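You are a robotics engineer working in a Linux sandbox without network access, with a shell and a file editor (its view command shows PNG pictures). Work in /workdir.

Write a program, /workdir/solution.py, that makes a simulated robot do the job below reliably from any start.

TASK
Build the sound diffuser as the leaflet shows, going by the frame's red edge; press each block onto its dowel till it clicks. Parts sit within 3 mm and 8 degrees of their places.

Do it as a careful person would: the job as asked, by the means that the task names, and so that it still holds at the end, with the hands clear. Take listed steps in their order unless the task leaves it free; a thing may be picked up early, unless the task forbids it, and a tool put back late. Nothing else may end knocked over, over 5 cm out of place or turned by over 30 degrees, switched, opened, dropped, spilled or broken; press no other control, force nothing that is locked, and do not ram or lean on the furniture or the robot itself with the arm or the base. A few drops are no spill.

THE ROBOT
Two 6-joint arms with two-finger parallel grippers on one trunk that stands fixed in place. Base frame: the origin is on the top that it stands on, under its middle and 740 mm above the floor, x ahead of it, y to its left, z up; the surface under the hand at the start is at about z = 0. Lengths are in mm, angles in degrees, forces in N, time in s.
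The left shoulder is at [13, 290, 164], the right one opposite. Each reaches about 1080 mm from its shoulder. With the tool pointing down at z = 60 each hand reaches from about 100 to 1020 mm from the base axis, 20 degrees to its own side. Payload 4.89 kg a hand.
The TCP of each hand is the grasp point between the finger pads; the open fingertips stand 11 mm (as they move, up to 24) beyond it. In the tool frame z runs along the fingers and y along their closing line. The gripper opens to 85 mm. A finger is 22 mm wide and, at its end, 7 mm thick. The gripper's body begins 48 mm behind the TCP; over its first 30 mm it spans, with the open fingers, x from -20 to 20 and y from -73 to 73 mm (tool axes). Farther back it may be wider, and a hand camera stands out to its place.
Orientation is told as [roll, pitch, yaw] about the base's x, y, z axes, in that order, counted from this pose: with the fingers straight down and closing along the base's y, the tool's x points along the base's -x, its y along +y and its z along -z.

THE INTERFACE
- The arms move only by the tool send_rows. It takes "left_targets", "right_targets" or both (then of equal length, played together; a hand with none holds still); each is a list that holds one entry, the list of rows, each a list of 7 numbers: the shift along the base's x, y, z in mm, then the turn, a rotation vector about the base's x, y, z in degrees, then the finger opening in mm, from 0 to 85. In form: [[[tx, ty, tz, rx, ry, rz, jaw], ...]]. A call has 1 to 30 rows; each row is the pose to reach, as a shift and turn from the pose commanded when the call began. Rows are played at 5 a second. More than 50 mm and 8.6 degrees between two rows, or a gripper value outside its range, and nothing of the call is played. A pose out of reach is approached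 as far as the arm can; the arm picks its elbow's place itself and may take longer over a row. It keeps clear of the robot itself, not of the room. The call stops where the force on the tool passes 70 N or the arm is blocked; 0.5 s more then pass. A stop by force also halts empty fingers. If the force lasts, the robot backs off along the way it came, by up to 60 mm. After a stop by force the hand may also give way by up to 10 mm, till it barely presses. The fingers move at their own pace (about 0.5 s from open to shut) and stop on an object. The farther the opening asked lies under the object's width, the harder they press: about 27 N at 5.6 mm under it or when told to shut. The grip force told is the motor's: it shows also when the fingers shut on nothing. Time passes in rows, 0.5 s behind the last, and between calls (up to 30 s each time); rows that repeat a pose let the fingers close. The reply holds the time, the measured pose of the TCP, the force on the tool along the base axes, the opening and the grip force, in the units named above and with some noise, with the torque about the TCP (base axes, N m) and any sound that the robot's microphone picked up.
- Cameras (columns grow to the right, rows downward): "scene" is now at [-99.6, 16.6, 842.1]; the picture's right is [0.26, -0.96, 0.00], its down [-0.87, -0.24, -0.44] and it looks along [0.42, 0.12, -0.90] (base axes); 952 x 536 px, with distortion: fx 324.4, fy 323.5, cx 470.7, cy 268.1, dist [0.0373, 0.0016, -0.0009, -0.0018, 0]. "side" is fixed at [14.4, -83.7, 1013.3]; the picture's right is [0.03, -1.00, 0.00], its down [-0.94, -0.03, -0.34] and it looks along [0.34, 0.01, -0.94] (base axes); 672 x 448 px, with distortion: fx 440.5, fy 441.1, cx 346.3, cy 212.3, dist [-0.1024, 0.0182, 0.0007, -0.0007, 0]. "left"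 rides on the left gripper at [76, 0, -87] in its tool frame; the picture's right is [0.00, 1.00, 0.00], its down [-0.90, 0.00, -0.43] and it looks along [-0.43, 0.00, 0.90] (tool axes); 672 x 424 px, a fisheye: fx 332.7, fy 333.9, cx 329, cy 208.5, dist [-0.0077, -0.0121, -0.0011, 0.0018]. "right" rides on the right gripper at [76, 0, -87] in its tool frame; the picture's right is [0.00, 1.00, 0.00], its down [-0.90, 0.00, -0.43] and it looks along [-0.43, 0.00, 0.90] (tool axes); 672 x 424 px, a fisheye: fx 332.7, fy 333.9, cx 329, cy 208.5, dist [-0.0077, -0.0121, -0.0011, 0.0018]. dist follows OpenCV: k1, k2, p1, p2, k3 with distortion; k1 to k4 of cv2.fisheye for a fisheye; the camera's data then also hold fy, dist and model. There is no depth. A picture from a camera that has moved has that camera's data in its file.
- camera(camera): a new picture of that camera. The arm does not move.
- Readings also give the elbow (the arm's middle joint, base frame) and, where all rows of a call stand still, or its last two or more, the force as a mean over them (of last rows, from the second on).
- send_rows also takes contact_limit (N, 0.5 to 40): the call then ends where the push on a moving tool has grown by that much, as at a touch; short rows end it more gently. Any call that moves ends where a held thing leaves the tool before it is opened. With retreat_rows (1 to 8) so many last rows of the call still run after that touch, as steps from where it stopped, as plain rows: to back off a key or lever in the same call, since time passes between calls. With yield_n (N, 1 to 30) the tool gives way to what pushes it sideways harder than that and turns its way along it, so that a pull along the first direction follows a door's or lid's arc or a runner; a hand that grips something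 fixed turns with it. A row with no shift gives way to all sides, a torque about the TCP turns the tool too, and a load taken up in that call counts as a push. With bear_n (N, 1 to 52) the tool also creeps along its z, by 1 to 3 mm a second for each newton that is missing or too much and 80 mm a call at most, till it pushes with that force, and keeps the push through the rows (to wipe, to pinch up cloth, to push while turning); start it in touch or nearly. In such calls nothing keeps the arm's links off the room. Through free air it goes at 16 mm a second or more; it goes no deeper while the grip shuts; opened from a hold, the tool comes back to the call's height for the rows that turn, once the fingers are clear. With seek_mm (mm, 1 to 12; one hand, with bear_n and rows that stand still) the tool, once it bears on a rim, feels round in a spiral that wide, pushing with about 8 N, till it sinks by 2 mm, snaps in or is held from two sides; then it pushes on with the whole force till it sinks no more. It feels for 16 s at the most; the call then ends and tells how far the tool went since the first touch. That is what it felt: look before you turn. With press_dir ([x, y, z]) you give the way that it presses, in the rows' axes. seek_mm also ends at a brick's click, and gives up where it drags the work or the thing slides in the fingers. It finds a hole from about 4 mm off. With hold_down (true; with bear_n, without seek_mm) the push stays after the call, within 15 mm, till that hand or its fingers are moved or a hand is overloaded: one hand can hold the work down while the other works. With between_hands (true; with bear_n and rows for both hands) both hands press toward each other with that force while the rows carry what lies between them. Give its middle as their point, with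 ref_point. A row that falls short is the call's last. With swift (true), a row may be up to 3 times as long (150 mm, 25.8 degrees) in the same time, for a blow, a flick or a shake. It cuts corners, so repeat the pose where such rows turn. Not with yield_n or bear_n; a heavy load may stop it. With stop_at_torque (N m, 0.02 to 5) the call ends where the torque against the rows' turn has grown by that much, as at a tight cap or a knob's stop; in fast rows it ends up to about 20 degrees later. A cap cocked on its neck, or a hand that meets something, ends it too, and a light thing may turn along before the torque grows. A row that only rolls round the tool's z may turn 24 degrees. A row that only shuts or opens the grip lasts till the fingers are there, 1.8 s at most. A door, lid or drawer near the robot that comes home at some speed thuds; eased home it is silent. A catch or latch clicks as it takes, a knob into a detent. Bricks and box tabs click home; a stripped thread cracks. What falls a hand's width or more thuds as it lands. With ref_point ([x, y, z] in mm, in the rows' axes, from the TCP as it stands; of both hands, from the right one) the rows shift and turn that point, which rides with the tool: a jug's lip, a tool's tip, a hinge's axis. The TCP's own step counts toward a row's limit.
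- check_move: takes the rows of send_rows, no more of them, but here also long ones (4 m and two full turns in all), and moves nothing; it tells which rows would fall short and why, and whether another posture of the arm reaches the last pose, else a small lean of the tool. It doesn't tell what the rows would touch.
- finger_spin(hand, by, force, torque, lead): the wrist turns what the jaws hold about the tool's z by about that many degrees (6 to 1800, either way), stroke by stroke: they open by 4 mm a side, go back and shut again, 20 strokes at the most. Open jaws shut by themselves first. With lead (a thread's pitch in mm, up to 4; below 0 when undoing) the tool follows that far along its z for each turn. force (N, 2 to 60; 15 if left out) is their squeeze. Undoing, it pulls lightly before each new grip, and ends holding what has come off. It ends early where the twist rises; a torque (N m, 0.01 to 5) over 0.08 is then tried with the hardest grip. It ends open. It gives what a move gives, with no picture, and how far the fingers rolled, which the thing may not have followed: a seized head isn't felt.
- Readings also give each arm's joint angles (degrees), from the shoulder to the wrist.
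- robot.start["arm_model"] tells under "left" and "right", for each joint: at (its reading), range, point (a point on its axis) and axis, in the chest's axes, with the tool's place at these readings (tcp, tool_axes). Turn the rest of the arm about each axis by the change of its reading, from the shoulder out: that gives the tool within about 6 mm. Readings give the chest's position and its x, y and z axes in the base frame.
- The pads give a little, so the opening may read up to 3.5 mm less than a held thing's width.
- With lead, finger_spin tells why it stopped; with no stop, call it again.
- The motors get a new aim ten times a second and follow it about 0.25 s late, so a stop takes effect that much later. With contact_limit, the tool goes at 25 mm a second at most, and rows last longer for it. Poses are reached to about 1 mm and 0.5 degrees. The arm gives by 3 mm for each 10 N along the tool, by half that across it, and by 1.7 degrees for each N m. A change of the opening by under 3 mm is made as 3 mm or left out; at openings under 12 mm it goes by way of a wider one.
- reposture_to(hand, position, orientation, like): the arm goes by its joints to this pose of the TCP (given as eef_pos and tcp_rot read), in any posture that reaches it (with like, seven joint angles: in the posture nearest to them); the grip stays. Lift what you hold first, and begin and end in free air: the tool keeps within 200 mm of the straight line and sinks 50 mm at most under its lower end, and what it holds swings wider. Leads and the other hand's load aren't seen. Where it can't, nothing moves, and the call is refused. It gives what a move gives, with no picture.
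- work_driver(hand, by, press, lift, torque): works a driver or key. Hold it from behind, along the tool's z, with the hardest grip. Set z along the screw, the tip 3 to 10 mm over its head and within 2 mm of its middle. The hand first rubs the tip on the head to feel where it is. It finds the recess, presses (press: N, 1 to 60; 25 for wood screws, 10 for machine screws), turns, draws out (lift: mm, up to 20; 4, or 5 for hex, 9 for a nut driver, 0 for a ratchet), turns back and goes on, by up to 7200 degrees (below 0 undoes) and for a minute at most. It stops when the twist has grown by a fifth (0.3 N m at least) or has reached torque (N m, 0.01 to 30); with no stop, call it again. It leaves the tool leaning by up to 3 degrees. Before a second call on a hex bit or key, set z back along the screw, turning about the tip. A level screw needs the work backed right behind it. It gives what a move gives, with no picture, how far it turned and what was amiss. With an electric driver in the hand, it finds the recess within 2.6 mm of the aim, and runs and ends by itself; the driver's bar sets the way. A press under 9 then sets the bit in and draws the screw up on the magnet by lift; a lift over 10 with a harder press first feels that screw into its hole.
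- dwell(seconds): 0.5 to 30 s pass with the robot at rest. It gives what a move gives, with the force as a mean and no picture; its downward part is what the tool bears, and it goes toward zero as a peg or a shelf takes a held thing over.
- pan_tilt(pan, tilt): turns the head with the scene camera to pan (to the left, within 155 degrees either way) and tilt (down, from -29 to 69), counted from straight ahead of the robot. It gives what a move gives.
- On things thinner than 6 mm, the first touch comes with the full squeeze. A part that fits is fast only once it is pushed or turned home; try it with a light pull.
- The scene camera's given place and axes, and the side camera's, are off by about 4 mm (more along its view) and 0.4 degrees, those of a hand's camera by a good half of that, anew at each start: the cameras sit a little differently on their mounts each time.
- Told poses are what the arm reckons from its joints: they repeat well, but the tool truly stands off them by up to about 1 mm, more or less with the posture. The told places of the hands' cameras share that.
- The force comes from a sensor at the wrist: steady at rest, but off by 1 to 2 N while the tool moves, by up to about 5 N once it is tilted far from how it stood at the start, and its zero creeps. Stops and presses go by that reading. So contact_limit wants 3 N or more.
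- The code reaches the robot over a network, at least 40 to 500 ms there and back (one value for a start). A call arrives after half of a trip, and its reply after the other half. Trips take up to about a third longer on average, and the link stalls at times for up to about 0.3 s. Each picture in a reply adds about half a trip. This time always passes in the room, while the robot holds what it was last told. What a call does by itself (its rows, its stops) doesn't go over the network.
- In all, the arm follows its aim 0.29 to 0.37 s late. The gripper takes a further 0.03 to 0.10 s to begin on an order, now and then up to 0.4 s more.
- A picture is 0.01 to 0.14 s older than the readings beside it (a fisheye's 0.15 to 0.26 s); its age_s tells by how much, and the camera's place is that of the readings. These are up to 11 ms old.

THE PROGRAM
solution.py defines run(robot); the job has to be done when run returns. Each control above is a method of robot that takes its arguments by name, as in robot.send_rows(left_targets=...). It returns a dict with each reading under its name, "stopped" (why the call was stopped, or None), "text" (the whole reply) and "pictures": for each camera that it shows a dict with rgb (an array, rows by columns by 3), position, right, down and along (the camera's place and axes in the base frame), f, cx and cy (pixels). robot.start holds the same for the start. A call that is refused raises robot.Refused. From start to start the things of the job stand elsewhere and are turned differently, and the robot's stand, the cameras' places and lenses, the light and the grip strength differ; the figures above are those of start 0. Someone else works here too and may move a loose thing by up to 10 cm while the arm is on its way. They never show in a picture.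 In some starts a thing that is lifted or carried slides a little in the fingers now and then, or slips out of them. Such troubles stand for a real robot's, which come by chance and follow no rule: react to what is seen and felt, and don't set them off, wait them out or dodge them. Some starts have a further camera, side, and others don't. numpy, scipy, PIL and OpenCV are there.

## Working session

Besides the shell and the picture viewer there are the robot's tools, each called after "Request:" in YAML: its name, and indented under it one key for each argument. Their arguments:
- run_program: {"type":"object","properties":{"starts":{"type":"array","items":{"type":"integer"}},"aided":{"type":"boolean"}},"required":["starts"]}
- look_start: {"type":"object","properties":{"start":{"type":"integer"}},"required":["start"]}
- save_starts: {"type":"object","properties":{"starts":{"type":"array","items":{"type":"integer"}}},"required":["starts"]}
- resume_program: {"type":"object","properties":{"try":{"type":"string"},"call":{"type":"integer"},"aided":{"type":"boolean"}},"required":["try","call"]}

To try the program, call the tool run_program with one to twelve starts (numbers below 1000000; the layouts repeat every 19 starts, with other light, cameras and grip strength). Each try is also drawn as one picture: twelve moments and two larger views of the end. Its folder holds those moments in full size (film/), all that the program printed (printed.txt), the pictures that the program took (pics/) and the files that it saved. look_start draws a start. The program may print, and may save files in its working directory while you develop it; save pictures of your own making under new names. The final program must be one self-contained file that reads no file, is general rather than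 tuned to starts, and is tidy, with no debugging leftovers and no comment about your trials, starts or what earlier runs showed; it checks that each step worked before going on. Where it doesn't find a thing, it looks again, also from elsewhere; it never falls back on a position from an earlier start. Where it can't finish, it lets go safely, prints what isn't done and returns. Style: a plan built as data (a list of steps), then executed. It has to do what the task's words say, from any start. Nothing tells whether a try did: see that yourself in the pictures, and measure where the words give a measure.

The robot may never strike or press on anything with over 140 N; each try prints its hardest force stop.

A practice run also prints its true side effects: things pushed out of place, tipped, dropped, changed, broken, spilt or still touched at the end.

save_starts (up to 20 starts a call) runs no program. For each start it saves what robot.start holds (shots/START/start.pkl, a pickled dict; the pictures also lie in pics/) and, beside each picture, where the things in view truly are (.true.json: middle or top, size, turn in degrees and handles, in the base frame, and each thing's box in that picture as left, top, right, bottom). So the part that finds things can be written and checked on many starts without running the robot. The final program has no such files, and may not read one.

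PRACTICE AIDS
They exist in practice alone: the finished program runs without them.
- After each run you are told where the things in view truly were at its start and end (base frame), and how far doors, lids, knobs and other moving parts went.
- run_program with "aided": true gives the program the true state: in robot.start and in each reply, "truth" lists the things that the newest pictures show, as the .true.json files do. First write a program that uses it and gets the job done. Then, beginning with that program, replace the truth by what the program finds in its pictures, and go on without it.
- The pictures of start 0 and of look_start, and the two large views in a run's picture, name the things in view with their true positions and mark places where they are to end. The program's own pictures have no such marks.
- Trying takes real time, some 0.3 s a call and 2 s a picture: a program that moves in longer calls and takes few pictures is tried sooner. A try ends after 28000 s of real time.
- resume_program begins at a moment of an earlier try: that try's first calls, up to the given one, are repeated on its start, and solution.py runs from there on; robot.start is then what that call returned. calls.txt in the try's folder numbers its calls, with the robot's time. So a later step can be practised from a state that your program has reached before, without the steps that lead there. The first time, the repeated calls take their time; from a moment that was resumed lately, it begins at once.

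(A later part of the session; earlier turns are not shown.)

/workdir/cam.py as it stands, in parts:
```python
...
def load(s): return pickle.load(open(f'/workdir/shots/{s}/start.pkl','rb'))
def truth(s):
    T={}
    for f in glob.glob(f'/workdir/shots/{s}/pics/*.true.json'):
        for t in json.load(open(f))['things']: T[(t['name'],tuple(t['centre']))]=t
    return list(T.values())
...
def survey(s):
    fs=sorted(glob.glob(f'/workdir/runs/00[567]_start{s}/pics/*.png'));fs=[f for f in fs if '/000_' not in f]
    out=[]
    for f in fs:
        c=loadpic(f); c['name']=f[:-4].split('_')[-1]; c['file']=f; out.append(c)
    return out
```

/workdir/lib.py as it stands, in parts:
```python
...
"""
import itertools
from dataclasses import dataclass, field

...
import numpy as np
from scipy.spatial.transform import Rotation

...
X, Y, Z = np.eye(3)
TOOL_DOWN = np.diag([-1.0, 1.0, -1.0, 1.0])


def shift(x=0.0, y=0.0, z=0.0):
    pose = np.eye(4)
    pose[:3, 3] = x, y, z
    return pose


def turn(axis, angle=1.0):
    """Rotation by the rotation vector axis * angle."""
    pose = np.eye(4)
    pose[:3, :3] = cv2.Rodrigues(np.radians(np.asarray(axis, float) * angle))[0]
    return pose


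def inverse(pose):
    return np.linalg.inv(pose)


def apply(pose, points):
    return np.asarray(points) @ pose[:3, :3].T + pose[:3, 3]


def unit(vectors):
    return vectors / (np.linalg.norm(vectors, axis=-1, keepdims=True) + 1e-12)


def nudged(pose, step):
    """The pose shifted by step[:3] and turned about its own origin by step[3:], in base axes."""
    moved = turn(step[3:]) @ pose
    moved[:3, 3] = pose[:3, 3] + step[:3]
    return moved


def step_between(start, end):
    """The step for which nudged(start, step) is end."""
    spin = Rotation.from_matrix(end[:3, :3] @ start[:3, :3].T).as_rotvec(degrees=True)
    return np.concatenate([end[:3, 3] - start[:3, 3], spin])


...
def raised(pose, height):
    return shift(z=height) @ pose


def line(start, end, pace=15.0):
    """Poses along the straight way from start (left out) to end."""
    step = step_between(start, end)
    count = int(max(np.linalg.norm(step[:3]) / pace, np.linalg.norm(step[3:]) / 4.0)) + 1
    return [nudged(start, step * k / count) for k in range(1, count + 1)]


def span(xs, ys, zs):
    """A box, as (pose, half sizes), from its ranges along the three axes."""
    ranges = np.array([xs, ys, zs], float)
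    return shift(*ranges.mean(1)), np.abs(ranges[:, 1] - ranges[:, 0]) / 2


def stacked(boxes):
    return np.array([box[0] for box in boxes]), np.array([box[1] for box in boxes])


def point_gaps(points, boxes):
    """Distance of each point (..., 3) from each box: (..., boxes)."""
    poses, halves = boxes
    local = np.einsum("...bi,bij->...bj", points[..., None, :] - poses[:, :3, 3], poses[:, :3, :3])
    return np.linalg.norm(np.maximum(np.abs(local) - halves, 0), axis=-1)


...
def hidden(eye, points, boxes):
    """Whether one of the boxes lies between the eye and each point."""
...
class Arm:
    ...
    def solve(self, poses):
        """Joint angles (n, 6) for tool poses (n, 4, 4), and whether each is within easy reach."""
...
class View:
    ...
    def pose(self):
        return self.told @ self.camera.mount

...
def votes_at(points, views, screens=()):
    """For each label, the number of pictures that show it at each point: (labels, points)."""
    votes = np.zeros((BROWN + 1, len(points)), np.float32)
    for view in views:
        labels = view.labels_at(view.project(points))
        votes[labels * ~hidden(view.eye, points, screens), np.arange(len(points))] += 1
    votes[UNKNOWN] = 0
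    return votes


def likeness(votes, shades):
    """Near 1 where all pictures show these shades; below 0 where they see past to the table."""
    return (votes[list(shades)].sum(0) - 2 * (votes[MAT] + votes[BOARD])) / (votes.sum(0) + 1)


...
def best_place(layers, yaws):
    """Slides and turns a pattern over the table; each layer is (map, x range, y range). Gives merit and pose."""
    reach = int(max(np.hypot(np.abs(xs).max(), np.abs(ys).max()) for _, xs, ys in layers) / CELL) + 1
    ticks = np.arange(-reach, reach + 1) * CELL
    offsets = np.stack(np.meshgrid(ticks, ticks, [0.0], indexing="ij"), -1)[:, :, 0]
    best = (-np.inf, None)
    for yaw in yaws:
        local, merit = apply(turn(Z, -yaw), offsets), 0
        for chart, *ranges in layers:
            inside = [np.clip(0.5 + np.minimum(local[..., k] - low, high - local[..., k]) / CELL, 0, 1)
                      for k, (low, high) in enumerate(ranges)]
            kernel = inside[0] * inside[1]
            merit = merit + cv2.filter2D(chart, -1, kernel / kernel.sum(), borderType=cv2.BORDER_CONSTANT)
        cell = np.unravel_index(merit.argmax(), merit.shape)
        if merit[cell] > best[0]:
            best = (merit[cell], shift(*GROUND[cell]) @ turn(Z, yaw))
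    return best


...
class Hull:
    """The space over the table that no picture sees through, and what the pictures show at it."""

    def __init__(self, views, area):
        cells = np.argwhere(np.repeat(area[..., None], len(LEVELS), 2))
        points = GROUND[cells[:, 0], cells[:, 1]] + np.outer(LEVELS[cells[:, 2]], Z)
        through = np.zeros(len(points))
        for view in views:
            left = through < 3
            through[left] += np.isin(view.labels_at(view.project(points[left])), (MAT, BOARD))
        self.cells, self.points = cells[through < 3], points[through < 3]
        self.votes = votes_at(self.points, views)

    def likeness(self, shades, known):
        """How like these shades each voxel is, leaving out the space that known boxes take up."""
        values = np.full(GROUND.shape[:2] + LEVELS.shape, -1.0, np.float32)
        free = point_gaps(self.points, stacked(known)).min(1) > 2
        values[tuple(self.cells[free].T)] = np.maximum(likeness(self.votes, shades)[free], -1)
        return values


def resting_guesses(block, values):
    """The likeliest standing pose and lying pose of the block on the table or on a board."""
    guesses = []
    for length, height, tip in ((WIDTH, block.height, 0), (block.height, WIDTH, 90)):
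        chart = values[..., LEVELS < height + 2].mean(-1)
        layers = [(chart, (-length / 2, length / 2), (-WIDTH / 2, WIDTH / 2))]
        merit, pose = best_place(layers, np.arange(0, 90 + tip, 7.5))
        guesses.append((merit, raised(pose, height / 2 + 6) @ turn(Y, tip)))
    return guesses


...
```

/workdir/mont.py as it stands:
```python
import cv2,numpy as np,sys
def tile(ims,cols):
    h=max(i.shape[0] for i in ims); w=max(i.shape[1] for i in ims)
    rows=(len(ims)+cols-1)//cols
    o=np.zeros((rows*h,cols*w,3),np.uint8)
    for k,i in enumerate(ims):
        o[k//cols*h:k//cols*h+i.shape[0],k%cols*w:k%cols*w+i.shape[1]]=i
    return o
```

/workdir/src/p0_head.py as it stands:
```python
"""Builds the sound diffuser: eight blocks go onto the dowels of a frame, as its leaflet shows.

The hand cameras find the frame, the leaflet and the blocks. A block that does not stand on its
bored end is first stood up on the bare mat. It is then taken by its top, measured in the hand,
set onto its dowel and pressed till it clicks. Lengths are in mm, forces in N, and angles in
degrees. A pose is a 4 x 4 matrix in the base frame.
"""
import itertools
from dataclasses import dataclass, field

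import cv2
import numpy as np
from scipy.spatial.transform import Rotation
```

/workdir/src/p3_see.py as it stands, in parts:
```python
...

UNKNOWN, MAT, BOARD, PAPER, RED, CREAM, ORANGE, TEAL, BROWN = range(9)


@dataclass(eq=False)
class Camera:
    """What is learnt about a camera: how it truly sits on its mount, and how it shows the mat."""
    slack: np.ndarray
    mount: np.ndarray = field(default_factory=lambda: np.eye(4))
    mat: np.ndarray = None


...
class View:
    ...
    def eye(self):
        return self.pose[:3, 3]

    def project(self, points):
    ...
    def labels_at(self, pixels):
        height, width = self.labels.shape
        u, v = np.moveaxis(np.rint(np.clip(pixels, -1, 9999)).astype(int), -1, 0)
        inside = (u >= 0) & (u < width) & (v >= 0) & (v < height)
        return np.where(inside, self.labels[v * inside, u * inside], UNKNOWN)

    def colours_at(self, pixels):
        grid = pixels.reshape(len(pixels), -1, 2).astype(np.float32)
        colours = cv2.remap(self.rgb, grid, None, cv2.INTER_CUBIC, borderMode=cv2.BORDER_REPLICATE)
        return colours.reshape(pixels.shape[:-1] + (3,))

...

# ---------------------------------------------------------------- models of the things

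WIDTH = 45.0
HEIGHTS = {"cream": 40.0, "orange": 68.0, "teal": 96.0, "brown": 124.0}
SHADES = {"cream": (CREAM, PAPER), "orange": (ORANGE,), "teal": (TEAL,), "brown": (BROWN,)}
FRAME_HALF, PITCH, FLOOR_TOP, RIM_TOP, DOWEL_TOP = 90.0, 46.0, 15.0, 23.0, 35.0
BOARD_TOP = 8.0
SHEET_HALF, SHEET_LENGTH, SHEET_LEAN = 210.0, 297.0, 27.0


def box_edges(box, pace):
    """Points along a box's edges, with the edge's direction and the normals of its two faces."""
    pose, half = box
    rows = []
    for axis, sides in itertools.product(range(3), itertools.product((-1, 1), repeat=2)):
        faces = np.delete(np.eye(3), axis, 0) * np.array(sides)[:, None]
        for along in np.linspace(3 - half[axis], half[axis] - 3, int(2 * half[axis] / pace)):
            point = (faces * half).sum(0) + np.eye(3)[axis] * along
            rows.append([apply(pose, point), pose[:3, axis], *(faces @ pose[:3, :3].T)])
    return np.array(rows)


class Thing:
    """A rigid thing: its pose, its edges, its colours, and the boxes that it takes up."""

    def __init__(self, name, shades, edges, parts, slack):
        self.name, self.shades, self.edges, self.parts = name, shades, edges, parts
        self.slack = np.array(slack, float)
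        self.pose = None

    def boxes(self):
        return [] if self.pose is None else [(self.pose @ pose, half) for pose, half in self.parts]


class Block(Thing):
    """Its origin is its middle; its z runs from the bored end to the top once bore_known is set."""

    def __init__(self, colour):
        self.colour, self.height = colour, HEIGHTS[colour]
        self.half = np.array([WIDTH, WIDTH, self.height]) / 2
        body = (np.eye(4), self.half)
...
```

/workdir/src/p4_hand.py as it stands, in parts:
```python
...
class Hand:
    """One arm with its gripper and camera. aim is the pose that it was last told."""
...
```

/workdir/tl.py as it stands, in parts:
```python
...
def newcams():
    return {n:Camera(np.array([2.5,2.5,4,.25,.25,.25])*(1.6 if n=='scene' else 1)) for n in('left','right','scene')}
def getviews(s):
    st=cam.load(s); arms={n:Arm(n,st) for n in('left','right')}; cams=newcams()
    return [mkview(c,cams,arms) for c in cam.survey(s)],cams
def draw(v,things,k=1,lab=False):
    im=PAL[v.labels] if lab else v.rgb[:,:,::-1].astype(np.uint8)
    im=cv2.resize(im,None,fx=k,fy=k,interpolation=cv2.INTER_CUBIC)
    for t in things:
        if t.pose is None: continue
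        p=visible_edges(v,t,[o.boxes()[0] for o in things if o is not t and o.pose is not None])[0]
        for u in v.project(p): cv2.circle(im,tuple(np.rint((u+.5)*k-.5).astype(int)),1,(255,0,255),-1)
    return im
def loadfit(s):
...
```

View /workdir/v/a.png

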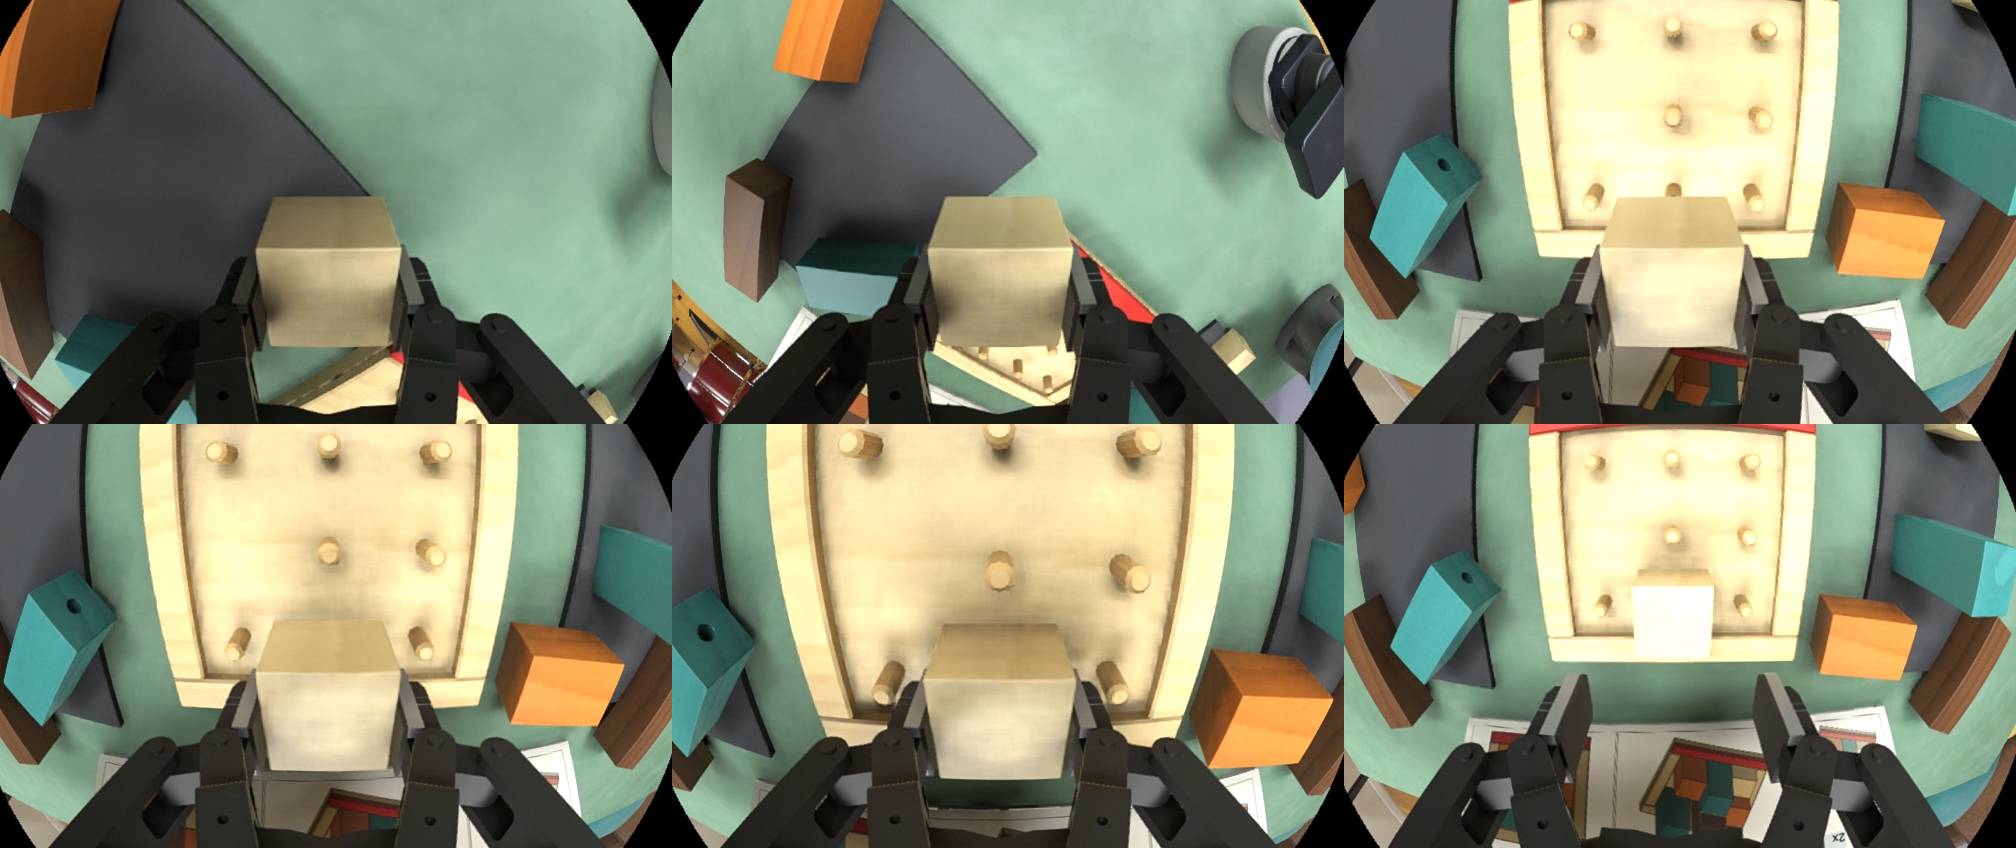

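```bash
cd /workdir && cat src/p0*.py src/p1*.py src/p2*.py src/p3*.py src/p4*.py src/p5*.py > lib.py && python3 - <<'E'
from tl import *
class R: pass
for s in range(19):
    st=cam.load(s); r=R(); r.start=st
    o=[]
    for n in('left','right'):
        h=Hand(r,n); p=st['pictures'][n]; C=shift(*p['position']); C[:3,:3]=np.transpose([p['right'],p['down'],p['along']])
        L=inverse(h.pose)@C; o+= [n,L[:3,3].round(0),L[:3,2],p['model'],p['rgb'].shape[:2],round(p['f']),h.pose[:3,3].round(0)]
    if s in(0,1,2,5,9,13,17): print(s,*o)
print(st['arm_model']['left']['range'], st['arm_model']['right']['range'])
print([k for k in st])
E
```

```text
0 left [ 76.  -1. -87.] [-0.43 -0.    0.9 ] fisheye (424, 672) 333 [636.  71. 299.] right [ 76.   1. -86.] [-0.43  0.    0.9 ] fisheye (424, 672) 333 [ 471. -439.  251.]
1 left [ 76.   0. -87.] [-0.43 -0.    0.9 ] fisheye (424, 672) 333 [561.  18. 310.] right [ 75.   0. -86.] [-0.43 -0.    0.9 ] fisheye (424, 672) 333 [ 568. -434.  318.]
2 left [ 76.   1. -87.] [-0.43 -0.    0.9 ] fisheye (424, 672) 333 [558.  61. 319.] right [ 75.  -1. -87.] [-0.43  0.    0.9 ] fisheye (424, 672) 333 [ 575. -423.  284.]
5 left [ 76.   1. -87.] [-0.43 -0.    0.9 ] fisheye (424, 672) 333 [560.  32. 343.] right [ 75.  -1. -86.] [-0.43 -0.    0.9 ] fisheye (424, 672) 333 [ 512. -394.  285.]
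9 left [ 76.   0. -87.] [-0.43  0.    0.9 ] fisheye (424, 672) 333 [546. 130. 283.] right [ 75.  -1. -86.] [-0.43  0.    0.9 ] fisheye (424, 672) 333 [ 560. -464.  332.]
13 left [ 76.  -1. -86.] [-0.43 -0.    0.9 ] fisheye (424, 672) 333 [559.  45. 349.] right [ 76.   1. -86.] [-0.43 -0.    0.9 ] fisheye (424, 672) 333 [ 508. -437.  343.]
17 left [ 75.  -0. -87.] [-0.43 -0.    0.9 ] fisheye (424, 672) 333 [384. -59. 308.] right [ 76.  -0. -86.] [-0.43 -0.    0.9 ] fisheye (424, 672) 333 [ 412. -448.  260.]
[[-170.0, 170.0], [-95.0, 112.0], [0.0, 0.0], [2.0, 164.0], [-66.0, 273.0], [-170.0, 170.0], [-175.0, 175.0]] [[-170.0, 170.0], [-95.0, 112.0], [0.0, 0.0], [2.0, 164.0], [-66.0, 273.0], [-170.0, 170.0], [-175.0, 175.0]]
['stopped', 'text', 'time_s', 'left_eef_pos', 'left_tcp_rot', 'left_contact_force', 'left_moment', 'left_finger_gap', 'left_grasp_force', 'left_joint angles', 'left_elbow', 'right_eef_pos', 'right_tcp_rot', 'right_contact_force', 'right_moment', 'right_finger_gap', 'right_grasp_force', 'right_joint angles', 'right_elbow', 'chest position', 'chest axes', 'head pan, tilt', 'pictures', 'arm_model']
```

```bash
cd /workdir && python3 - <<'E'
s=open('src/p1_geom.py').read()
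s=s.replace('''def line(start, end, pace=15.0):''','''def search(pose, spread, merit):
    """Random search round a pose: scatters poses ever more narrowly round those of most merit."""
    best = pose[None]
    for scale in (1.0, 0.5, 0.25, 0.12):
        steps = RANDOM.normal(size=(1200, 6)) * spread * scale
        poses = best[RANDOM.integers(len(best), size=len(steps))]
        poses[:, :3, :3] = Rotation.from_rotvec(steps[:, 3:], degrees=True).as_matrix() @ poses[:, :3, :3]
        poses[:, :3, 3] += steps[:, :3]
        poses = np.concatenate([best, poses])
        best = poses[np.argsort(-merit(poses))[:30]]
    return best[0]


def line(start, end, pace=15.0):''')
s=s.replace('''TOOL_DOWN = np.diag([-1.0, 1.0, -1.0, 1.0])
''','''TOOL_DOWN = np.diag([-1.0, 1.0, -1.0, 1.0])
RANDOM = np.random.default_rng(0)
''')
s=s.replace('''    return np.asarray(points) @ pose[:3, :3].T + pose[:3, 3]
''','''    return np.asarray(points) @ pose[:3, :3].T + pose[:3, 3]


def apply_each(poses, points):
    """The points (m, 3) or (n, m, 3) under each of n poses."""
    return points @ poses[:, :3, :3].transpose(0, 2, 1) + poses[:, None, :3, 3]
''')
open('src/p1_geom.py','w').write(s)

s=open('src/p3_see.py').read()
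a=s.index('# ---------------------------------------------------------------- models of the things')
s=s[:a]+'''# ---------------------------------------------------------------- models of the things

WIDTH = 45.0
HEIGHTS = {"cream": 40.0, "orange": 68.0, "teal": 96.0, "brown": 124.0}
SHADES = {"cream": (CREAM, PAPER), "orange": (ORANGE,), "teal": (TEAL,), "brown": (BROWN,)}
FRAME_HALF, TRAY_HALF, PITCH, DOWEL_RADIUS = 90.0, 70.0, 46.0, 5.0
FLOOR_TOP, RIM_TOP, DOWEL_TOP, BOARD_TOP = 15.0, 23.0, 35.0, 8.0
SHEET_HALF, SHEET_LENGTH, SHEET_LEAN = 210.0, 297.0, 27.0


def box_edges(box, pace):
    """Points along a box's edges, with the edge's direction and the normals of its two faces."""
    pose, half = box
    rows = []
    for axis, sides in itertools.product(range(3), itertools.product((-1, 1), repeat=2)):
        faces = np.delete(np.eye(3), axis, 0) * np.array(sides)[:, None]
        for along in np.linspace(3 - half[axis], half[axis] - 3, int(2 * half[axis] / pace)):
            point = (faces * half).sum(0) + np.eye(3)[axis] * along
            rows.append([apply(pose, point), pose[:3, axis], *(faces @ pose[:3, :3].T)])
    return np.array(rows)


class Thing:
    """A rigid thing. Its parts are boxes, the first one its body; riders are things fixed to it.

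    slack is how far its pose may be off, as a shift and a turn; pose is None while it is not found.
    """

    def __init__(self, name, shades, parts, slack, pace, inner_edges=()):
        self.name, self.shades, self.parts = name, shades, parts
        outer_edges = box_edges(parts[0], pace)
        self.edges = np.array([*outer_edges, *inner_edges])
        self.outer = np.arange(len(self.edges)) < len(outer_edges)
        self.slack = np.array(slack, float)
        self.pose = None
        self.riders = []

    def move(self, pose):
        self.pose = pose
        for rider in self.riders:
            rider.pose = None if pose is None else pose @ rider.seat

    def boxes(self):
        return [(self.pose @ pose, half) for pose, half in self.parts]


class Block(Thing):
    """Its origin is its middle. Once bore_known is set, its z runs from the bored end to the top."""

    def __init__(self, colour):
        self.colour, self.height = colour, HEIGHTS[colour]
        self.half = np.array([WIDTH, WIDTH, self.height]) / 2
        super().__init__(f"{colour} block", SHADES[colour], [(np.eye(4), self.half)], [8] * 6, 5.0)
        self.bore_known = False
        self.seat = None
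        self.handled = 0

    @property
    def upright(self):
        return self.pose[2, 2] > 0.85


def new_frame():
    """Its origin is under its middle, on the table; its x points away from the red edge."""
    outer = (-FRAME_HALF, FRAME_HALF)
    dowels = [span(*np.add.outer(np.multiply(step.place, PITCH), (-DOWEL_RADIUS, DOWEL_RADIUS)), (0, DOWEL_TOP))
              for step in PLAN]
    rim = [[TRAY_HALF * out + along * np.cross(Z, out) + RIM_TOP * Z, np.cross(Z, out), Z, -out]
           for out in (X, Y, -X, -Y) for along in np.arange(-63, 64, 7)]
    return Thing("frame", (CREAM, PAPER, RED), [span(outer, outer, (0, RIM_TOP))] + dowels,
                 [15, 15, 1.0, 0.2, 0.2, 8], 7.0, rim)


def new_leaflet():
    """Its origin is the middle of its lower edge; its x points away from the reader."""
    across, (ridge_x, _, ridge_z) = (-SHEET_HALF, SHEET_HALF), apply(turn(Y, SHEET_LEAN), SHEET_LENGTH * Z)
    pose, half = span((0, 1), across, (0, SHEET_LENGTH))
    parts = [(turn(Y, SHEET_LEAN) @ pose, half), span((ridge_x, ridge_x + 62), across, (0, ridge_z))]
    return Thing("leaflet", (PAPER, CREAM), parts, [20, 20, 0.3, 0.05, 0.05, 5], 14.0)


def bodies(things, but=None):
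    return [thing.boxes()[0] for thing in things if thing is not but and thing.pose is not None]


# ---------------------------------------------------------------- fitting models to pictures

def visible_edges(view, thing, screens):
    """Edge points in sight, with their directions along and across, mm per pixel and outline flags."""
    points = apply(thing.pose, thing.edges[:, 0])
    along, first, second = np.moveaxis(thing.edges[:, 1:] @ thing.pose[:3, :3].T, 1, 0)
    sight = view.eye - points
    facing = np.stack([(unit(sight) * first).sum(1), (unit(sight) * second).sum(1)])
    across = np.cross(unit(sight), along)
    keep = (facing.max(0) > 0.03) & (np.linalg.norm(across, axis=1) > 0.25)
    keep &= (facing.min(0) < 0) | (facing.min(0) > 0.15)
    keep &= view.labels_at(view.project(points)) != UNKNOWN
    keep[keep] = ~hidden(view.eye, (points + 3 * unit(sight))[keep], screens)
    across = unit(across) * np.sign((across * (first + second)).sum(1))[:, None]
    scale = np.linalg.norm(sight, axis=1) / view.focal[0]
    outline = thing.outer & (facing.min(0) < 0)
    return points[keep], along[keep], across[keep], scale[keep, None], outline[keep]


def colour_offsets(view, thing, screens, reach):
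    """Edge points, pixels per mm across them, and how many pixels off the thing's colour ends (or NaN)."""
    points, _, across, scale, outline = visible_edges(view, thing, screens)
    ticks = np.arange(-reach - 3.0, reach + 4.0)
    labels = view.labels_at(view.project(points[:, None] + (across * scale)[:, None] * ticks[:, None]))
    own, other = np.isin(labels, thing.shades), ~np.isin(labels, thing.shades + (UNKNOWN,))
    match = sum((own if k < 3 else other)[:, k:k - 5 or None] for k in range(6))
    marks = ticks[2:-3] + 0.5
    best = (match - 1.5 * np.abs(marks) / reach).argmax(1)
    good = outline & (match[np.arange(len(best)), best] >= 5)
    return points, across / scale, np.where(good, marks[best], np.nan)


def contrast_offsets(view, thing, screens, reach):
    """As colour_offsets, but for the steepest change in the picture, to a fraction of a pixel."""
    points, along, across, scale, _ = visible_edges(view, thing, screens)
    ticks = np.arange(-reach - 1.0, reach + 1.1, 0.5)
    grid = (ticks[:, None, None] * (across * scale)[:, None, None]
            + np.array([-1.5, 0, 1.5])[:, None] * (along * scale)[:, None, None])
    colours = view.colours_at(view.project(points[:, None, None] + grid)).mean(2)
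    slope = np.linalg.norm(colours[:, 2:] - colours[:, :-2], axis=-1)
    marks, left, middle, right = ticks[2:-2], slope[:, :-2], slope[:, 1:-1], slope[:, 2:]
    merit = middle * ((middle >= left) & (middle > right)) * np.exp(-0.5 * (marks / reach) ** 2)
    peaks = marks + 0.25 * (right - left) / np.maximum(2 * middle - left - right, 1e-3)
    best = np.arange(len(points)), merit.argmax(1)
    return points, across / scale, np.where(merit[best] > 6, peaks[best], np.nan)


def motion_terms(points, gains, origin):
    """Pixels of edge movement for each mm and each degree that the points move about the origin."""
    return np.hstack([gains, np.radians(np.cross(points - origin, gains))])


def fit(things, views, reaches, others=(), cameras=(), slack=None):
    """Moves the things, and the cameras on their mounts, till the edges match the pictures.

    There is one round for each of reaches, which tells within how many pixels an edge is sought.
    """
    anchors = [thing.pose for thing in things] + [np.eye(4)] * len(cameras)
    weights = np.concatenate([thing.slack if slack is None else slack for thing in things]
                             + [MOUNT_SLACK] * len(cameras)) ** -2.0
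    parts = [(index, part) for index, thing in enumerate(things) for part in [thing] + thing.riders]
    everything = dict.fromkeys([part for _, part in parts] + list(others))
    for reach in reaches:
        measure = colour_offsets if reach > 3 else contrast_offsets
        terms, offsets = [], []
        for (index, part), view in itertools.product(parts, views):
            points, gains, offset = measure(view, part, bodies(everything, part), reach)
            term = np.zeros((len(points), len(anchors), 6))
            term[:, index] = motion_terms(points, gains, things[index].pose[:3, 3])
            if view.camera in cameras:
                term[:, len(things) + cameras.index(view.camera)] = -motion_terms(
                    apply(inverse(view.pose), points), gains @ view.pose[:3, :3], 0)
            terms.append(term.reshape(-1, len(weights))[np.isfinite(offset)])
            offsets.append(offset[np.isfinite(offset)])
        terms, offsets = np.vstack(terms), np.concatenate(offsets)
        poses = [thing.pose for thing in things] + [camera.mount for camera in cameras]
        back = np.concatenate([step_between(pose, anchor) for pose, anchor in zip(poses, anchors)])
        step = np.zeros(len(weights))
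        for spread in (0.8, 0.5, 0.3):
            trust = 0.3 / (1 + ((offsets - terms @ step) / (spread * reach)) ** 2)
            step = np.linalg.solve(terms.T @ (terms * trust[:, None]) + np.diag(weights),
                                   terms.T @ (offsets * trust) + weights * back)
        poses = [nudged(pose, part) for pose, part in zip(poses, step.reshape(-1, 6))]
        for thing, pose in zip(things, poses):
            thing.move(pose)
        for camera, pose in zip(cameras, poses[len(things):]):
            camera.mount = pose


def sharpness(thing, views, others=(), within=1.2):
    """The share of the edge points in sight that have an edge of the picture within so many pixels."""
    offsets = np.concatenate([contrast_offsets(view, part, bodies(others, part), 3)[2]
                              for view in views for part in [thing] + thing.riders])
    return (np.abs(offsets) < within).sum() / (len(offsets) + 5)


def support(thing, views, others=()):
    """The share of the outline in sight that has the thing's colour inside it and not outside."""
    screens = bodies(others, thing)
    alike = bodies([other for other in others if set(other.shades) & set(thing.shades)], thing)
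    agree = judged = 0
    for view in views:
        points, _, across, scale, outline = visible_edges(view, thing, screens)
        points, across = points[outline], (across * (1.5 + 1.5 * scale))[outline]
        inner, outer = (view.labels_at(view.project(points + side * across)) for side in (-1, 1))
        clear = (inner != UNKNOWN) & ~hidden(view.eye, points - across, screens)
        clear &= ~hidden(view.eye, view.eye + 3 * (points + across - view.eye), alike)
        agree += (clear & np.isin(inner, thing.shades) & ~np.isin(outer, thing.shades)).sum()
        judged += clear.sum()
    return agree / (judged + 5)


def seen_through(thing, view):
    """Whether the picture shows the table where the thing should hide it."""
    pose, half = thing.boxes()[0]
    grid = np.array(list(itertools.product(np.linspace(-1, 1, 5), repeat=3))) * np.maximum(half - 5, 0)
    labels = view.labels_at(view.project(apply(pose, grid)))
    table = np.isin(labels, (MAT, BOARD) if isinstance(thing, Block) else (MAT,))
    return table.sum() > 0.2 * (labels != UNKNOWN).sum() + 8


def best_fit(thing, guesses, views, reaches, others=(), slack=None):
    """Fits from each guess and keeps the sharpest result, the first when in doubt. Gives its sharpness."""
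    trials = []
    for guess in guesses:
        thing.move(guess)
        fit([thing], views, reaches, others, slack=slack)
        trials.append((sharpness(thing, views, others), thing.pose))
    best = np.argmax([merit - 0.03 * (index > 0) for index, (merit, _) in enumerate(trials)])
    thing.move(trials[best][1])
    return trials[best][0]


def choose_axis(block, views, others):
    """A block that is nearly a cube may have its axis any of three ways: takes the one that fits best."""
    if abs(block.height - WIDTH) < 10 and not block.bore_known:
        guesses = sorted((block.pose @ turn(axis, 90) for axis in (Z, X, Y)), key=lambda pose: -abs(pose[2, 2]))
        best_fit(block, guesses, views, (5, 3, 2, 2), others)
    if block.pose[2, 2] < 0 and not block.bore_known:
        block.pose = block.pose @ turn(X, 180)


def measure_in_hand(block, view, tool):
    """Fits the held block, which can slide and swing between the pads. Gives the fit's sharpness."""
    local = copy.copy(view)
    local.told, local.rgb = inverse(tool) @ view.told, cv2.GaussianBlur(view.rgb, (0, 0), 1.5)
    block.pose = inverse(tool) @ block.pose
    points, _, across, scale, _ = visible_edges(local, block, [])
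    sides = [apply(inverse(block.pose), points + side * across * scale) for side in (-2.5, 2.5)]

    def contrast(poses):
        inner, outer = (local.colours_at(local.project(apply_each(poses, side))) for side in sides)
        return np.sqrt(np.minimum(np.linalg.norm(inner - outer, axis=-1), 40)).sum(1)

    guesses = [block.pose, search(block.pose, [7, 0.3, 7, 0, 6, 0], contrast)]
    local.rgb = view.rgb
    merit = best_fit(block, guesses, [local], (3, 3, 2, 2), slack=[5, 1.5, 5, 0.5, 5, 0.5])
    block.pose = tool @ block.pose
    return merit


def hole_contrast(block, end, view, others):
    """How much more uneven the middle of an end is than the face round it; None if it is not well in sight."""
    ticks = np.arange(-13.0, 13.1)
    u, v = (axis.ravel() for axis in np.meshgrid(ticks, ticks))
    points = apply(block.pose, np.column_stack([u, v, np.full(len(u), end * block.height / 2)]))
    sight, pixels = view.eye - points.mean(0), view.project(points)
    in_sight = (view.labels_at(pixels) != UNKNOWN) | (np.hypot(u, v) < 8)
    if (unit(sight) @ block.pose[:3, 2] * end < 0.5 or np.linalg.norm(sight) > 280 or in_sight.mean() < 0.9
            or hidden(view.eye, points, bodies(others, block)).any()):
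        return None
    light = cv2.GaussianBlur(np.log(view.colours_at(pixels[None])[0].mean(1) + 12).reshape(len(ticks), -1), (0, 0), 1.0)
    slope = np.hypot(*np.gradient(light)).ravel()
    radius = np.hypot(u, v)
    return np.percentile(slope[radius < 7], 75) / (np.percentile(slope[radius > 9], 75) + 0.004)


def read_bore(block, view, others):
    """Notes which end is bored, if the picture tells. Tells whether the block's z had to be turned round."""
    for end in (1, -1):
        contrast = hole_contrast(block, end, view, others)
        if contrast is not None and not PLAIN_END < contrast < BORED_END:
            block.bore_known = True
            if (contrast >= BORED_END) == (end == 1):
                block.pose = block.pose @ turn(X, 180)
                return True
    return False
'''
s=s.replace('''@dataclass(eq=False)
class Camera:''','''MOUNT_SLACK = np.array([2.5, 2.5, 4.0, 0.25, 0.25, 0.25])
PLAIN_END, BORED_END = 1.3, 2.2


@dataclass(eq=False)
class Camera:''').replace("UNKNOWN, MAT, BOARD, PAPER, RED, CREAM, ORANGE, TEAL, BROWN = range(9)\n\n\nMOUNT","UNKNOWN, MAT, BOARD, PAPER, RED, CREAM, ORANGE, TEAL, BROWN = range(9)\nMOUNT").replace("    slack: np.ndarray\n","")
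s=s.replace('''        grid = pixels.reshape(len(pixels), -1, 2).astype(np.float32)
''','''        if not pixels.size:
            return np.zeros(pixels.shape[:-1] + (3,))
        grid = pixels.reshape(len(pixels), -1, 2).astype(np.float32)
''')
open('src/p3_see.py','w').write(s)

s=open('src/p0_head.py').read()
s=s.replace("import itertools\n","import copy\nimport itertools\nfrom collections import namedtuple\n")
s=s.rstrip('\n')+'''

# The leaflet's steps. A place is (row, column) as seen from the red edge: rows count away from
# that edge and columns to the left, both from the middle of the frame.
Step = namedtuple("Step", "colour place")
PLAN = [Step("cream", (1, 0)), Step("cream", (-1, 1)),
        Step("orange", (0, 1)), Step("orange", (-1, -1)),
        Step("teal", (1, -1)), Step("teal", (-1, 0)),
        Step("brown", (1, 1)), Step("brown", (0, 0))]


class Mishap(Exception):
    """Something did not go as planned."""

'''
open('src/p0_head.py','w').write(s)
E
cat > src/p5_find.py <<'E'

# ---------------------------------------------------------------- finding the things

CELL = 7.0
GROUND = np.stack(np.meshgrid(np.arange(-100, 800, CELL), np.arange(-650, 700, CELL), 0.0, indexing="ij"), -1)[:, :, 0]
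LEVELS = np.arange(CELL, 190, CELL)
SUPPORTED = 0.55


def votes_at(points, views):
    """For each label, the number of pictures that show it at each point: (labels, points)."""
    votes = np.zeros((BROWN + 1, len(points)), np.float32)
    for view in views:
        votes[view.labels_at(view.project(points)), np.arange(len(points))] += 1
    votes[UNKNOWN] = 0
    return votes


def ground_votes(views, height=0.0):
    return votes_at((GROUND + height * Z).reshape(-1, 3), views).reshape(-1, *GROUND.shape[:2])


def share(votes, shades):
    return votes[list(shades)].sum(0) / (votes.sum(0) + 1)


def likeness(votes, shades):
    """Near 1 where all pictures show these shades; below 0 where they see past to the table."""
    return share(votes, shades) - 2 * share(votes, (MAT, BOARD))


def best_place(layers, yaws):
    """Slides and turns a pattern over the table; each layer is (map, x range, y range). Gives merit and pose."""
    reach = int(max(np.hypot(np.abs(xs).max(), np.abs(ys).max()) for _, xs, ys in layers) / CELL) + 1
    ticks = np.arange(-reach, reach + 1) * CELL
    offsets = np.stack(np.meshgrid(ticks, ticks, 0.0, indexing="ij"), -1)[:, :, 0]
    best = (-np.inf, None)
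    for yaw in yaws:
        local, merit = apply(turn(Z, -yaw), offsets), 0
        for chart, *ranges in layers:
            kernel = np.prod([np.clip(0.5 + np.minimum(local[..., k] - low, high - local[..., k]) / CELL, 0, 1)
                              for k, (low, high) in enumerate(ranges)], 0)
            merit = merit + cv2.filter2D(chart, -1, kernel / kernel.sum(), borderType=cv2.BORDER_CONSTANT)
        cell = np.unravel_index(merit.argmax(), merit.shape)
        if merit[cell] > best[0]:
            best = (merit[cell], shift(*GROUND[cell]) @ turn(Z, yaw))
    return best


class Hull:
    """The space over the table that no picture sees through, and what the pictures show at it."""

    def __init__(self, views, area):
        cells = np.argwhere(np.repeat(area[..., None], len(LEVELS), 2))
        points = GROUND[cells[:, 0], cells[:, 1]] + np.outer(LEVELS[cells[:, 2]], Z)
        through = np.zeros(len(points))
        for view in views:
            left = through < 3
            through[left] += np.isin(view.labels_at(view.project(points[left])), (MAT, BOARD))
        self.cells, self.points = cells[through < 3], points[through < 3]
        self.votes = votes_at(self.points, views)

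    def likeness(self, block, known):
        """How like the block's colour each voxel is, leaving out the space that known boxes take up."""
        values = np.full(GROUND.shape[:2] + LEVELS.shape, -1.0, np.float32)
        alike = np.maximum(likeness(self.votes, block.shades[:1]), -1)
        likely = np.nonzero(alike > 0)[0]
        alike[likely[point_gaps(self.points[likely], stacked(known)).min(1) < 2]] = -1
        values[tuple(self.cells.T)] = alike
        return values


def resting_guesses(block, values):
    """The likeliest standing pose and lying pose of the block on the table or on a board."""
    guesses = []
    for length, height, tip in ((WIDTH, block.height, 0), (block.height, WIDTH, 90)):
        chart = values[..., LEVELS < height + 2].mean(-1)
        layers = [(chart, (-length / 2, length / 2), (-WIDTH / 2, WIDTH / 2))]
        merit, pose = best_place(layers, np.arange(0, 90 + tip, 7.5))
        if merit > 0.05:
            guesses.append(raised(pose, height / 2 + 6) @ turn(Y, tip))
    return guesses


def free_guesses(block, values, centre):
    """Poses near the centre, at any height and slant, in which the block fills space of its colour."""
    ticks = [np.linspace(3 - half, half - 3, int(half / 6)) for half in block.half]
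    inside = np.array(list(itertools.product(*ticks)))

    def filling(poses):
        cells = (apply_each(poses, inside) - GROUND[0, 0] - LEVELS[0] * Z) / CELL
        return ndimage.map_coordinates(values, np.moveaxis(cells, -1, 0), order=1, mode="grid-constant", cval=-1).mean(1)

    starts = [shift(*centre) @ turn(Z, yaw) @ turn(Y, tip)
              for tip, yaw in ((0, 0), *itertools.product((65,), range(0, 360, 60)))]
    return [search(start, [10, 10, 10, 18, 18, 18], filling) for start in starts]


class Scene:
    """What the pictures have shown: the things, the table's area and where its mat is bare."""

    def __init__(self):
        self.frame, self.leaflet = new_frame(), new_leaflet()
        self.blocks = [Block(step.colour) for step in PLAN]
        self.area = np.zeros(GROUND.shape[:2], bool)
        self.bare = np.zeros(GROUND.shape[:2], bool)
        self.certain = False

    def things(self):
        return [thing for thing in (self.frame, self.leaflet, *self.blocks) if thing.pose is not None]

    def loose(self):
        return [block for block in self.blocks if block.seat is None]

    def missing(self):
        return [thing for thing in (self.frame, self.leaflet, *self.loose()) if thing.pose is None]

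    def boxes(self, but=None):
        return [box for thing in self.things() if thing is not but for box in thing.boxes()]

    def update(self, views, cameras):
        """Keeps the things that the pictures confirm and seeks the others; calibrates the cameras given."""
        self.map_table(views)
        for thing in (self.frame, self.leaflet, *self.loose()):
            if thing.pose is not None:
                fit([thing], views, (6, 3, 2), self.things())
                self.keep_if_supported(thing, views)
        if self.frame.pose is None:
            self.seek_frame(views, cameras)
        if self.leaflet.pose is None:
            self.seek_leaflet(views)
        if self.frame.pose is not None and self.missing():
            hull = Hull(views, self.area)
            for freely in (False, True):
                for block in sorted(self.loose(), key=lambda block: -block.height):
                    if block.pose is None:
                        self.seek_block(block, hull, views, freely)
        self.certain = not self.missing()
        if self.certain:
            fit([self.frame] + self.loose(), views, (4, 3, 3, 2, 2), self.things(), cameras)
            for block in self.loose():
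                choose_axis(block, views, self.things())

    def keep_if_supported(self, thing, views):
        if support(thing, views, self.things()) < (0.4 if thing is self.leaflet else SUPPORTED):
            thing.move(None)

    def map_table(self, views):
        votes = ground_votes(views)
        self.bare = np.where(votes.sum(0) > 1, share(votes, (MAT,)) > 0.45, self.bare)
        _, parts, stats, _ = cv2.connectedComponentsWithStats(ndimage.binary_opening(self.bare).astype(np.uint8))
        large = (np.isin(parts, 1 + np.nonzero(stats[1:, cv2.CC_STAT_AREA] > 400)[0]) | self.area).astype(np.uint8)
        if large.any():
            self.area = cv2.fillConvexPoly(large, cv2.convexHull(cv2.findNonZero(large)), 1) > 0

    def seek_frame(self, views, cameras):
        votes, across = ground_votes(views, RIM_TOP - 4), (-FRAME_HALF, FRAME_HALF)
        layers = [(likeness(votes, (RED,)) * self.area, (-FRAME_HALF, -TRAY_HALF), across),
                  (likeness(votes, (CREAM, ORANGE, TEAL, BROWN)), (-TRAY_HALF, FRAME_HALF), across),
                  (likeness(votes, (CREAM,)), (TRAY_HALF, FRAME_HALF), across)]
        self.frame.move(best_place(layers, np.arange(0, 360, 4))[1])
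        fit([self.frame], views, (14, 8, 5, 3), self.things())
        self.keep_if_supported(self.frame, views)
        if self.frame.pose is not None:
            fit([self.frame], views, (4, 3, 2), self.things(), cameras)

    def seek_leaflet(self, views):
        votes, across = ground_votes(views), (-SHEET_HALF, SHEET_HALF)
        layers = [(share(votes, (PAPER, CREAM)) * self.area, (0, 120), across),
                  (-share(votes, (MAT,)), (0, 20), across),
                  (share(votes, (MAT, BOARD)) * self.area / 2, (-20, 0), across)]
        self.leaflet.move(best_place(layers, np.arange(-60, 61, 2))[1])
        fit([self.leaflet], views, (20, 12, 8, 5, 3, 2), self.things())
        self.keep_if_supported(self.leaflet, views)

    def seek_block(self, block, hull, views, freely):
        """Tries the likeliest spots of the block's colour: as it would rest on the table, or freely."""
        others, trials = self.things(), []
        values = hull.likeness(block, self.boxes())
        for _ in range(3):
            smooth = ndimage.uniform_filter(values, 5, mode="nearest")
            row, column, level = np.unravel_index(smooth.argmax(), smooth.shape)
            centre = GROUND[row, column] + LEVELS[level] * Z
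            reach = np.linalg.norm(GROUND - GROUND[row, column], axis=-1)[..., None] - block.height
            near = np.where(reach < 15, values, np.float32(-1))
            for guess in free_guesses(block, near, centre) if freely else resting_guesses(block, near):
                block.move(guess)
                fit([block], views, (10, 6, 4, 3, 2, 2), others)
                trials.append((support(block, views, others), block.pose))
            merit, pose = max(trials, key=lambda trial: trial[0], default=(0, None))
            if merit > 0.7:
                break
            values = np.where(reach < 0, np.float32(-1), values)
        block.bore_known = False
        block.move(pose if merit > (SUPPORTED if freely else 0.65) else None)

    def spots(self, block):
        """Places on the bare mat that are well away from the table's edges and from the other things."""
        roomy = (ndimage.distance_transform_edt(self.bare) * CELL > 40) & (
            ndimage.distance_transform_edt(self.area) * CELL > 110)
        points = GROUND[::5, ::5][roomy[::5, ::5]]
        gaps = point_gaps(points + 10 * Z, stacked(self.boxes(but=block))).min(1)
        return points[(gaps > 85) & (points[:, 0] > 150)]

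E
sed -i 's/^from scipy.spatial.transform import Rotation/from scipy import ndimage\nfrom scipy.spatial.transform import Rotation/' src/p0_head.py
cat > mk.sh <<'E'
cd /workdir; cat src/p[0-9]_*.py > lib.py
E
sh mk.sh; python3 - <<'E'
s=open('tl.py').read()
s=s.replace("{n:Camera(np.array([2.5,2.5,4,.25,.25,.25])*(1.6 if n=='scene' else 1)) for n in('left','right','scene')}","{n:Camera() for n in('left','right')}")
s=s.replace("for c in cam.survey(s)]","for k,c in enumerate(cam.survey(s)) if k not in(0,7,14)]")
open('tl.py','w').write(s)
E
cat > t4.py <<'E'
from tl import *
import sys,time,pickle
def yawof(p): return np.degrees(np.arctan2(p[1,0],p[0,0]))
for s in map(int,sys.argv[1:]):
    views,cams=getviews(s); T=cam.truth(s)
    t0=time.time()
    sc=Scene(); sc.update(views,list(cams.values())); things=sc.things(); fr=sc.frame; lf=sc.leaflet
    if sc.missing(): print(s,'MISSING',[t.name for t in sc.missing()]); continue
    t=[t for t in T if 'frame' in t['name']][0]
    print(s,'fr',fr.pose[:3,3]-t['centre']+[0,0,18],round(support(fr,views,things),2),round(sharpness(fr,views,things),2),'leaf',round(support(lf,views,things),2),round(time.time()-t0,1),'spots',len(sc.spots(None)),'thru',[(t.name,k) for t in things for k,v in enumerate(views) if seen_through(t,v)])
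    E=[];S=[]
    for b in sc.blocks:
        t=min([t for t in T if t['name'].startswith(b.colour)],key=lambda t:np.linalg.norm(b.pose[:3,3]-t['centre']))
        E.append(b.pose[:3,3]-t['centre']);S.append(support(b,views,things))
    E=np.array(E);print('   err',np.linalg.norm(E,axis=1).max().round(1),'z',E.mean(0)[2].round(1),'sup',np.array(S).min().round(2),'cream',[round(float(b.pose[2,2]),2) for b in sc.blocks[:2]])
    pickle.dump(([(t.name,t.pose) for t in things],{n:c.mount for n,c in cams.items()}),open(f'v/fit{s}.pkl','wb'))
    pickle.dump(sc,open(f'v/scene{s}.pkl','wb'))
E
cat > all4.sh <<'E'
(OMP_NUM_THREADS=1 python3 $1 0 1 2 3 4 5 6 7 8 9 > v/o1 2>&1 & OMP_NUM_THREADS=1 python3 $1 10 11 12 13 14 15 16 17 18 > v/o2 2>&1; wait); cat v/o1 v/o2
E
sh all4.sh t4.py | paste - -
```

```text
0 fr [-0.39  0.34  0.04] 0.97 0.86 leaf 0.85 15.3 spots 96 thru []	   err 177.9 z 5.1 sup 0.61 cream [0.92, 0.97]
1 fr [ 0.26  0.01 -1.82] 0.9 0.89 leaf 0.85 10.1 spots 105 thru []	   err 164.5 z -0.4 sup 0.67 cream [0.81, 0.46]
2 fr [ 0.72  0.24 -2.65] 0.92 0.85 leaf 0.87 9.8 spots 98 thru []	   err 188.8 z -0.3 sup 0.78 cream [0.97, 1.0]
3 fr [-0.33  0.08 -0.72] 0.93 0.9 leaf 0.83 8.8 spots 92 thru []	   err 184.2 z -1.8 sup 0.55 cream [1.0, 0.75]
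4 fr [ 0.53 -0.53 -3.43] 0.95 0.86 leaf 0.86 7.8 spots 89 thru []	   err 183.4 z 1.1 sup 0.45 cream [1.0, 0.99]
5 fr [ 0.49 -0.21 -4.23] 0.84 0.78 leaf 0.74 7.0 spots 82 thru []	   err 130.3 z -3.1 sup 0.57 cream [1.0, 0.98]
6 fr [-0.24 -0.16 -3.14] 0.97 0.87 leaf 0.87 8.0 spots 72 thru []	   err 252.4 z -1.6 sup 0.82 cream [1.0, 0.58]
7 MISSING ['orange block']	8 fr [0.46 0.48 1.33] 0.97 0.87 leaf 0.86 10.5 spots 86 thru []
   err 299.7 z 11.3 sup 0.67 cream [0.96, 0.84]	9 fr [ 0.42  0.71 -3.85] 0.97 0.88 leaf 0.84 10.6 spots 100 thru []
   err 192.7 z -0.6 sup 0.68 cream [1.0, 0.98]	10 fr [ 0.48  0.34 -0.6 ] 0.85 0.9 leaf 0.84 13.5 spots 96 thru []
   err 169.6 z 3.4 sup 0.72 cream [0.83, 0.96]	11 fr [1.4  0.87 0.24] 0.91 0.84 leaf 0.58 12.5 spots 108 thru []
   err 170.1 z 3.3 sup 0.51 cream [0.96, 0.64]	12 fr [-1.02  0.38 -2.61] 0.96 0.84 leaf 0.85 7.7 spots 109 thru []
   err 3.2 z -2.3 sup 0.87 cream [0.98, 1.0]	13 fr [0.01 1.15 3.69] 0.9 0.71 leaf 0.84 10.2 spots 79 thru []
   err 228.1 z 10.9 sup 0.63 cream [0.85, 0.78]	14 fr [0.52 0.53 0.04] 0.95 0.85 leaf 0.86 9.4 spots 83 thru []
   err 241.6 z 5.6 sup 0.76 cream [0.55, 0.43]	15 fr [ 0.65 -0.38 -2.43] 0.95 0.87 leaf 0.88 10.2 spots 81 thru []
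   err 219.8 z 6.5 sup 0.64 cream [0.03, 0.98]	16 fr [-0.37  0.95 -1.82] 0.95 0.8 leaf 0.88 7.0 spots 84 thru []
   err 3.0 z -1.8 sup 0.0 cream [1.0, 1.0]	17 fr [-0.45 -0.99 -3.96] 0.91 0.81 leaf 0.82 9.3 spots 87 thru [('teal block', 2)]
   err 266.2 z 7.5 sup 0.7 cream [0.93, 0.71]	18 MISSING ['orange block']
```

```bash
cd /workdir && ls src && cat > t7.py <<'E'
from tl import *
import sys,pickle
for s in map(int,sys.argv[1:]):
    views,cams,things=loadfit(s); T=cam.truth(s)
    for b in things[2:]:
        t=min([t for t in T if t['name'].startswith(b.colour)],key=lambda t:np.linalg.norm(b.pose[:3,3]-t['centre']))
        if np.linalg.norm(b.pose[:3,3]-t['centre'])>6: print(s,b.colour,b.pose[:3,3],b.pose[2,2].round(2),round(support(b,views,things),2),round(sharpness(b,views,things),2))
cv2.imwrite('v/a.png',tile([draw(views[k],things) for k in (0,2,4,6,8,10)],3))
E
python3 t7.py 0 1 2 4 6 14 3
```

```text
p0_head.py
p1_geom.py
p2_arm.py
p3_see.py
p4_hand.py
p5_find.py
0 cream [286.92  88.34  33.88] 0.92 0.61 0.29
0 cream [285.75  46.75  64.47] 0.97 0.61 0.23
1 cream [369.17  12.96  18.73] 0.81 0.79 0.37
1 cream [361.69  63.04  47.03] 0.46 0.67 0.29
2 cream [243.53  85.26  64.06] 0.97 0.78 0.19
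2 cream [284.    23.08   2.54] 1.0 0.78 0.61
4 cream [260.29  72.45  60.82] 0.99 0.45 0.31
6 cream [351.78  23.28  36.46] 0.58 0.82 0.37
14 cream [379.92  73.89  19.02] 0.55 0.87 0.51
14 cream [356.9   37.66  83.02] 0.43 0.76 0.3
3 cream [271.01 -25.88  19.73] 0.75 0.55 0.3
```

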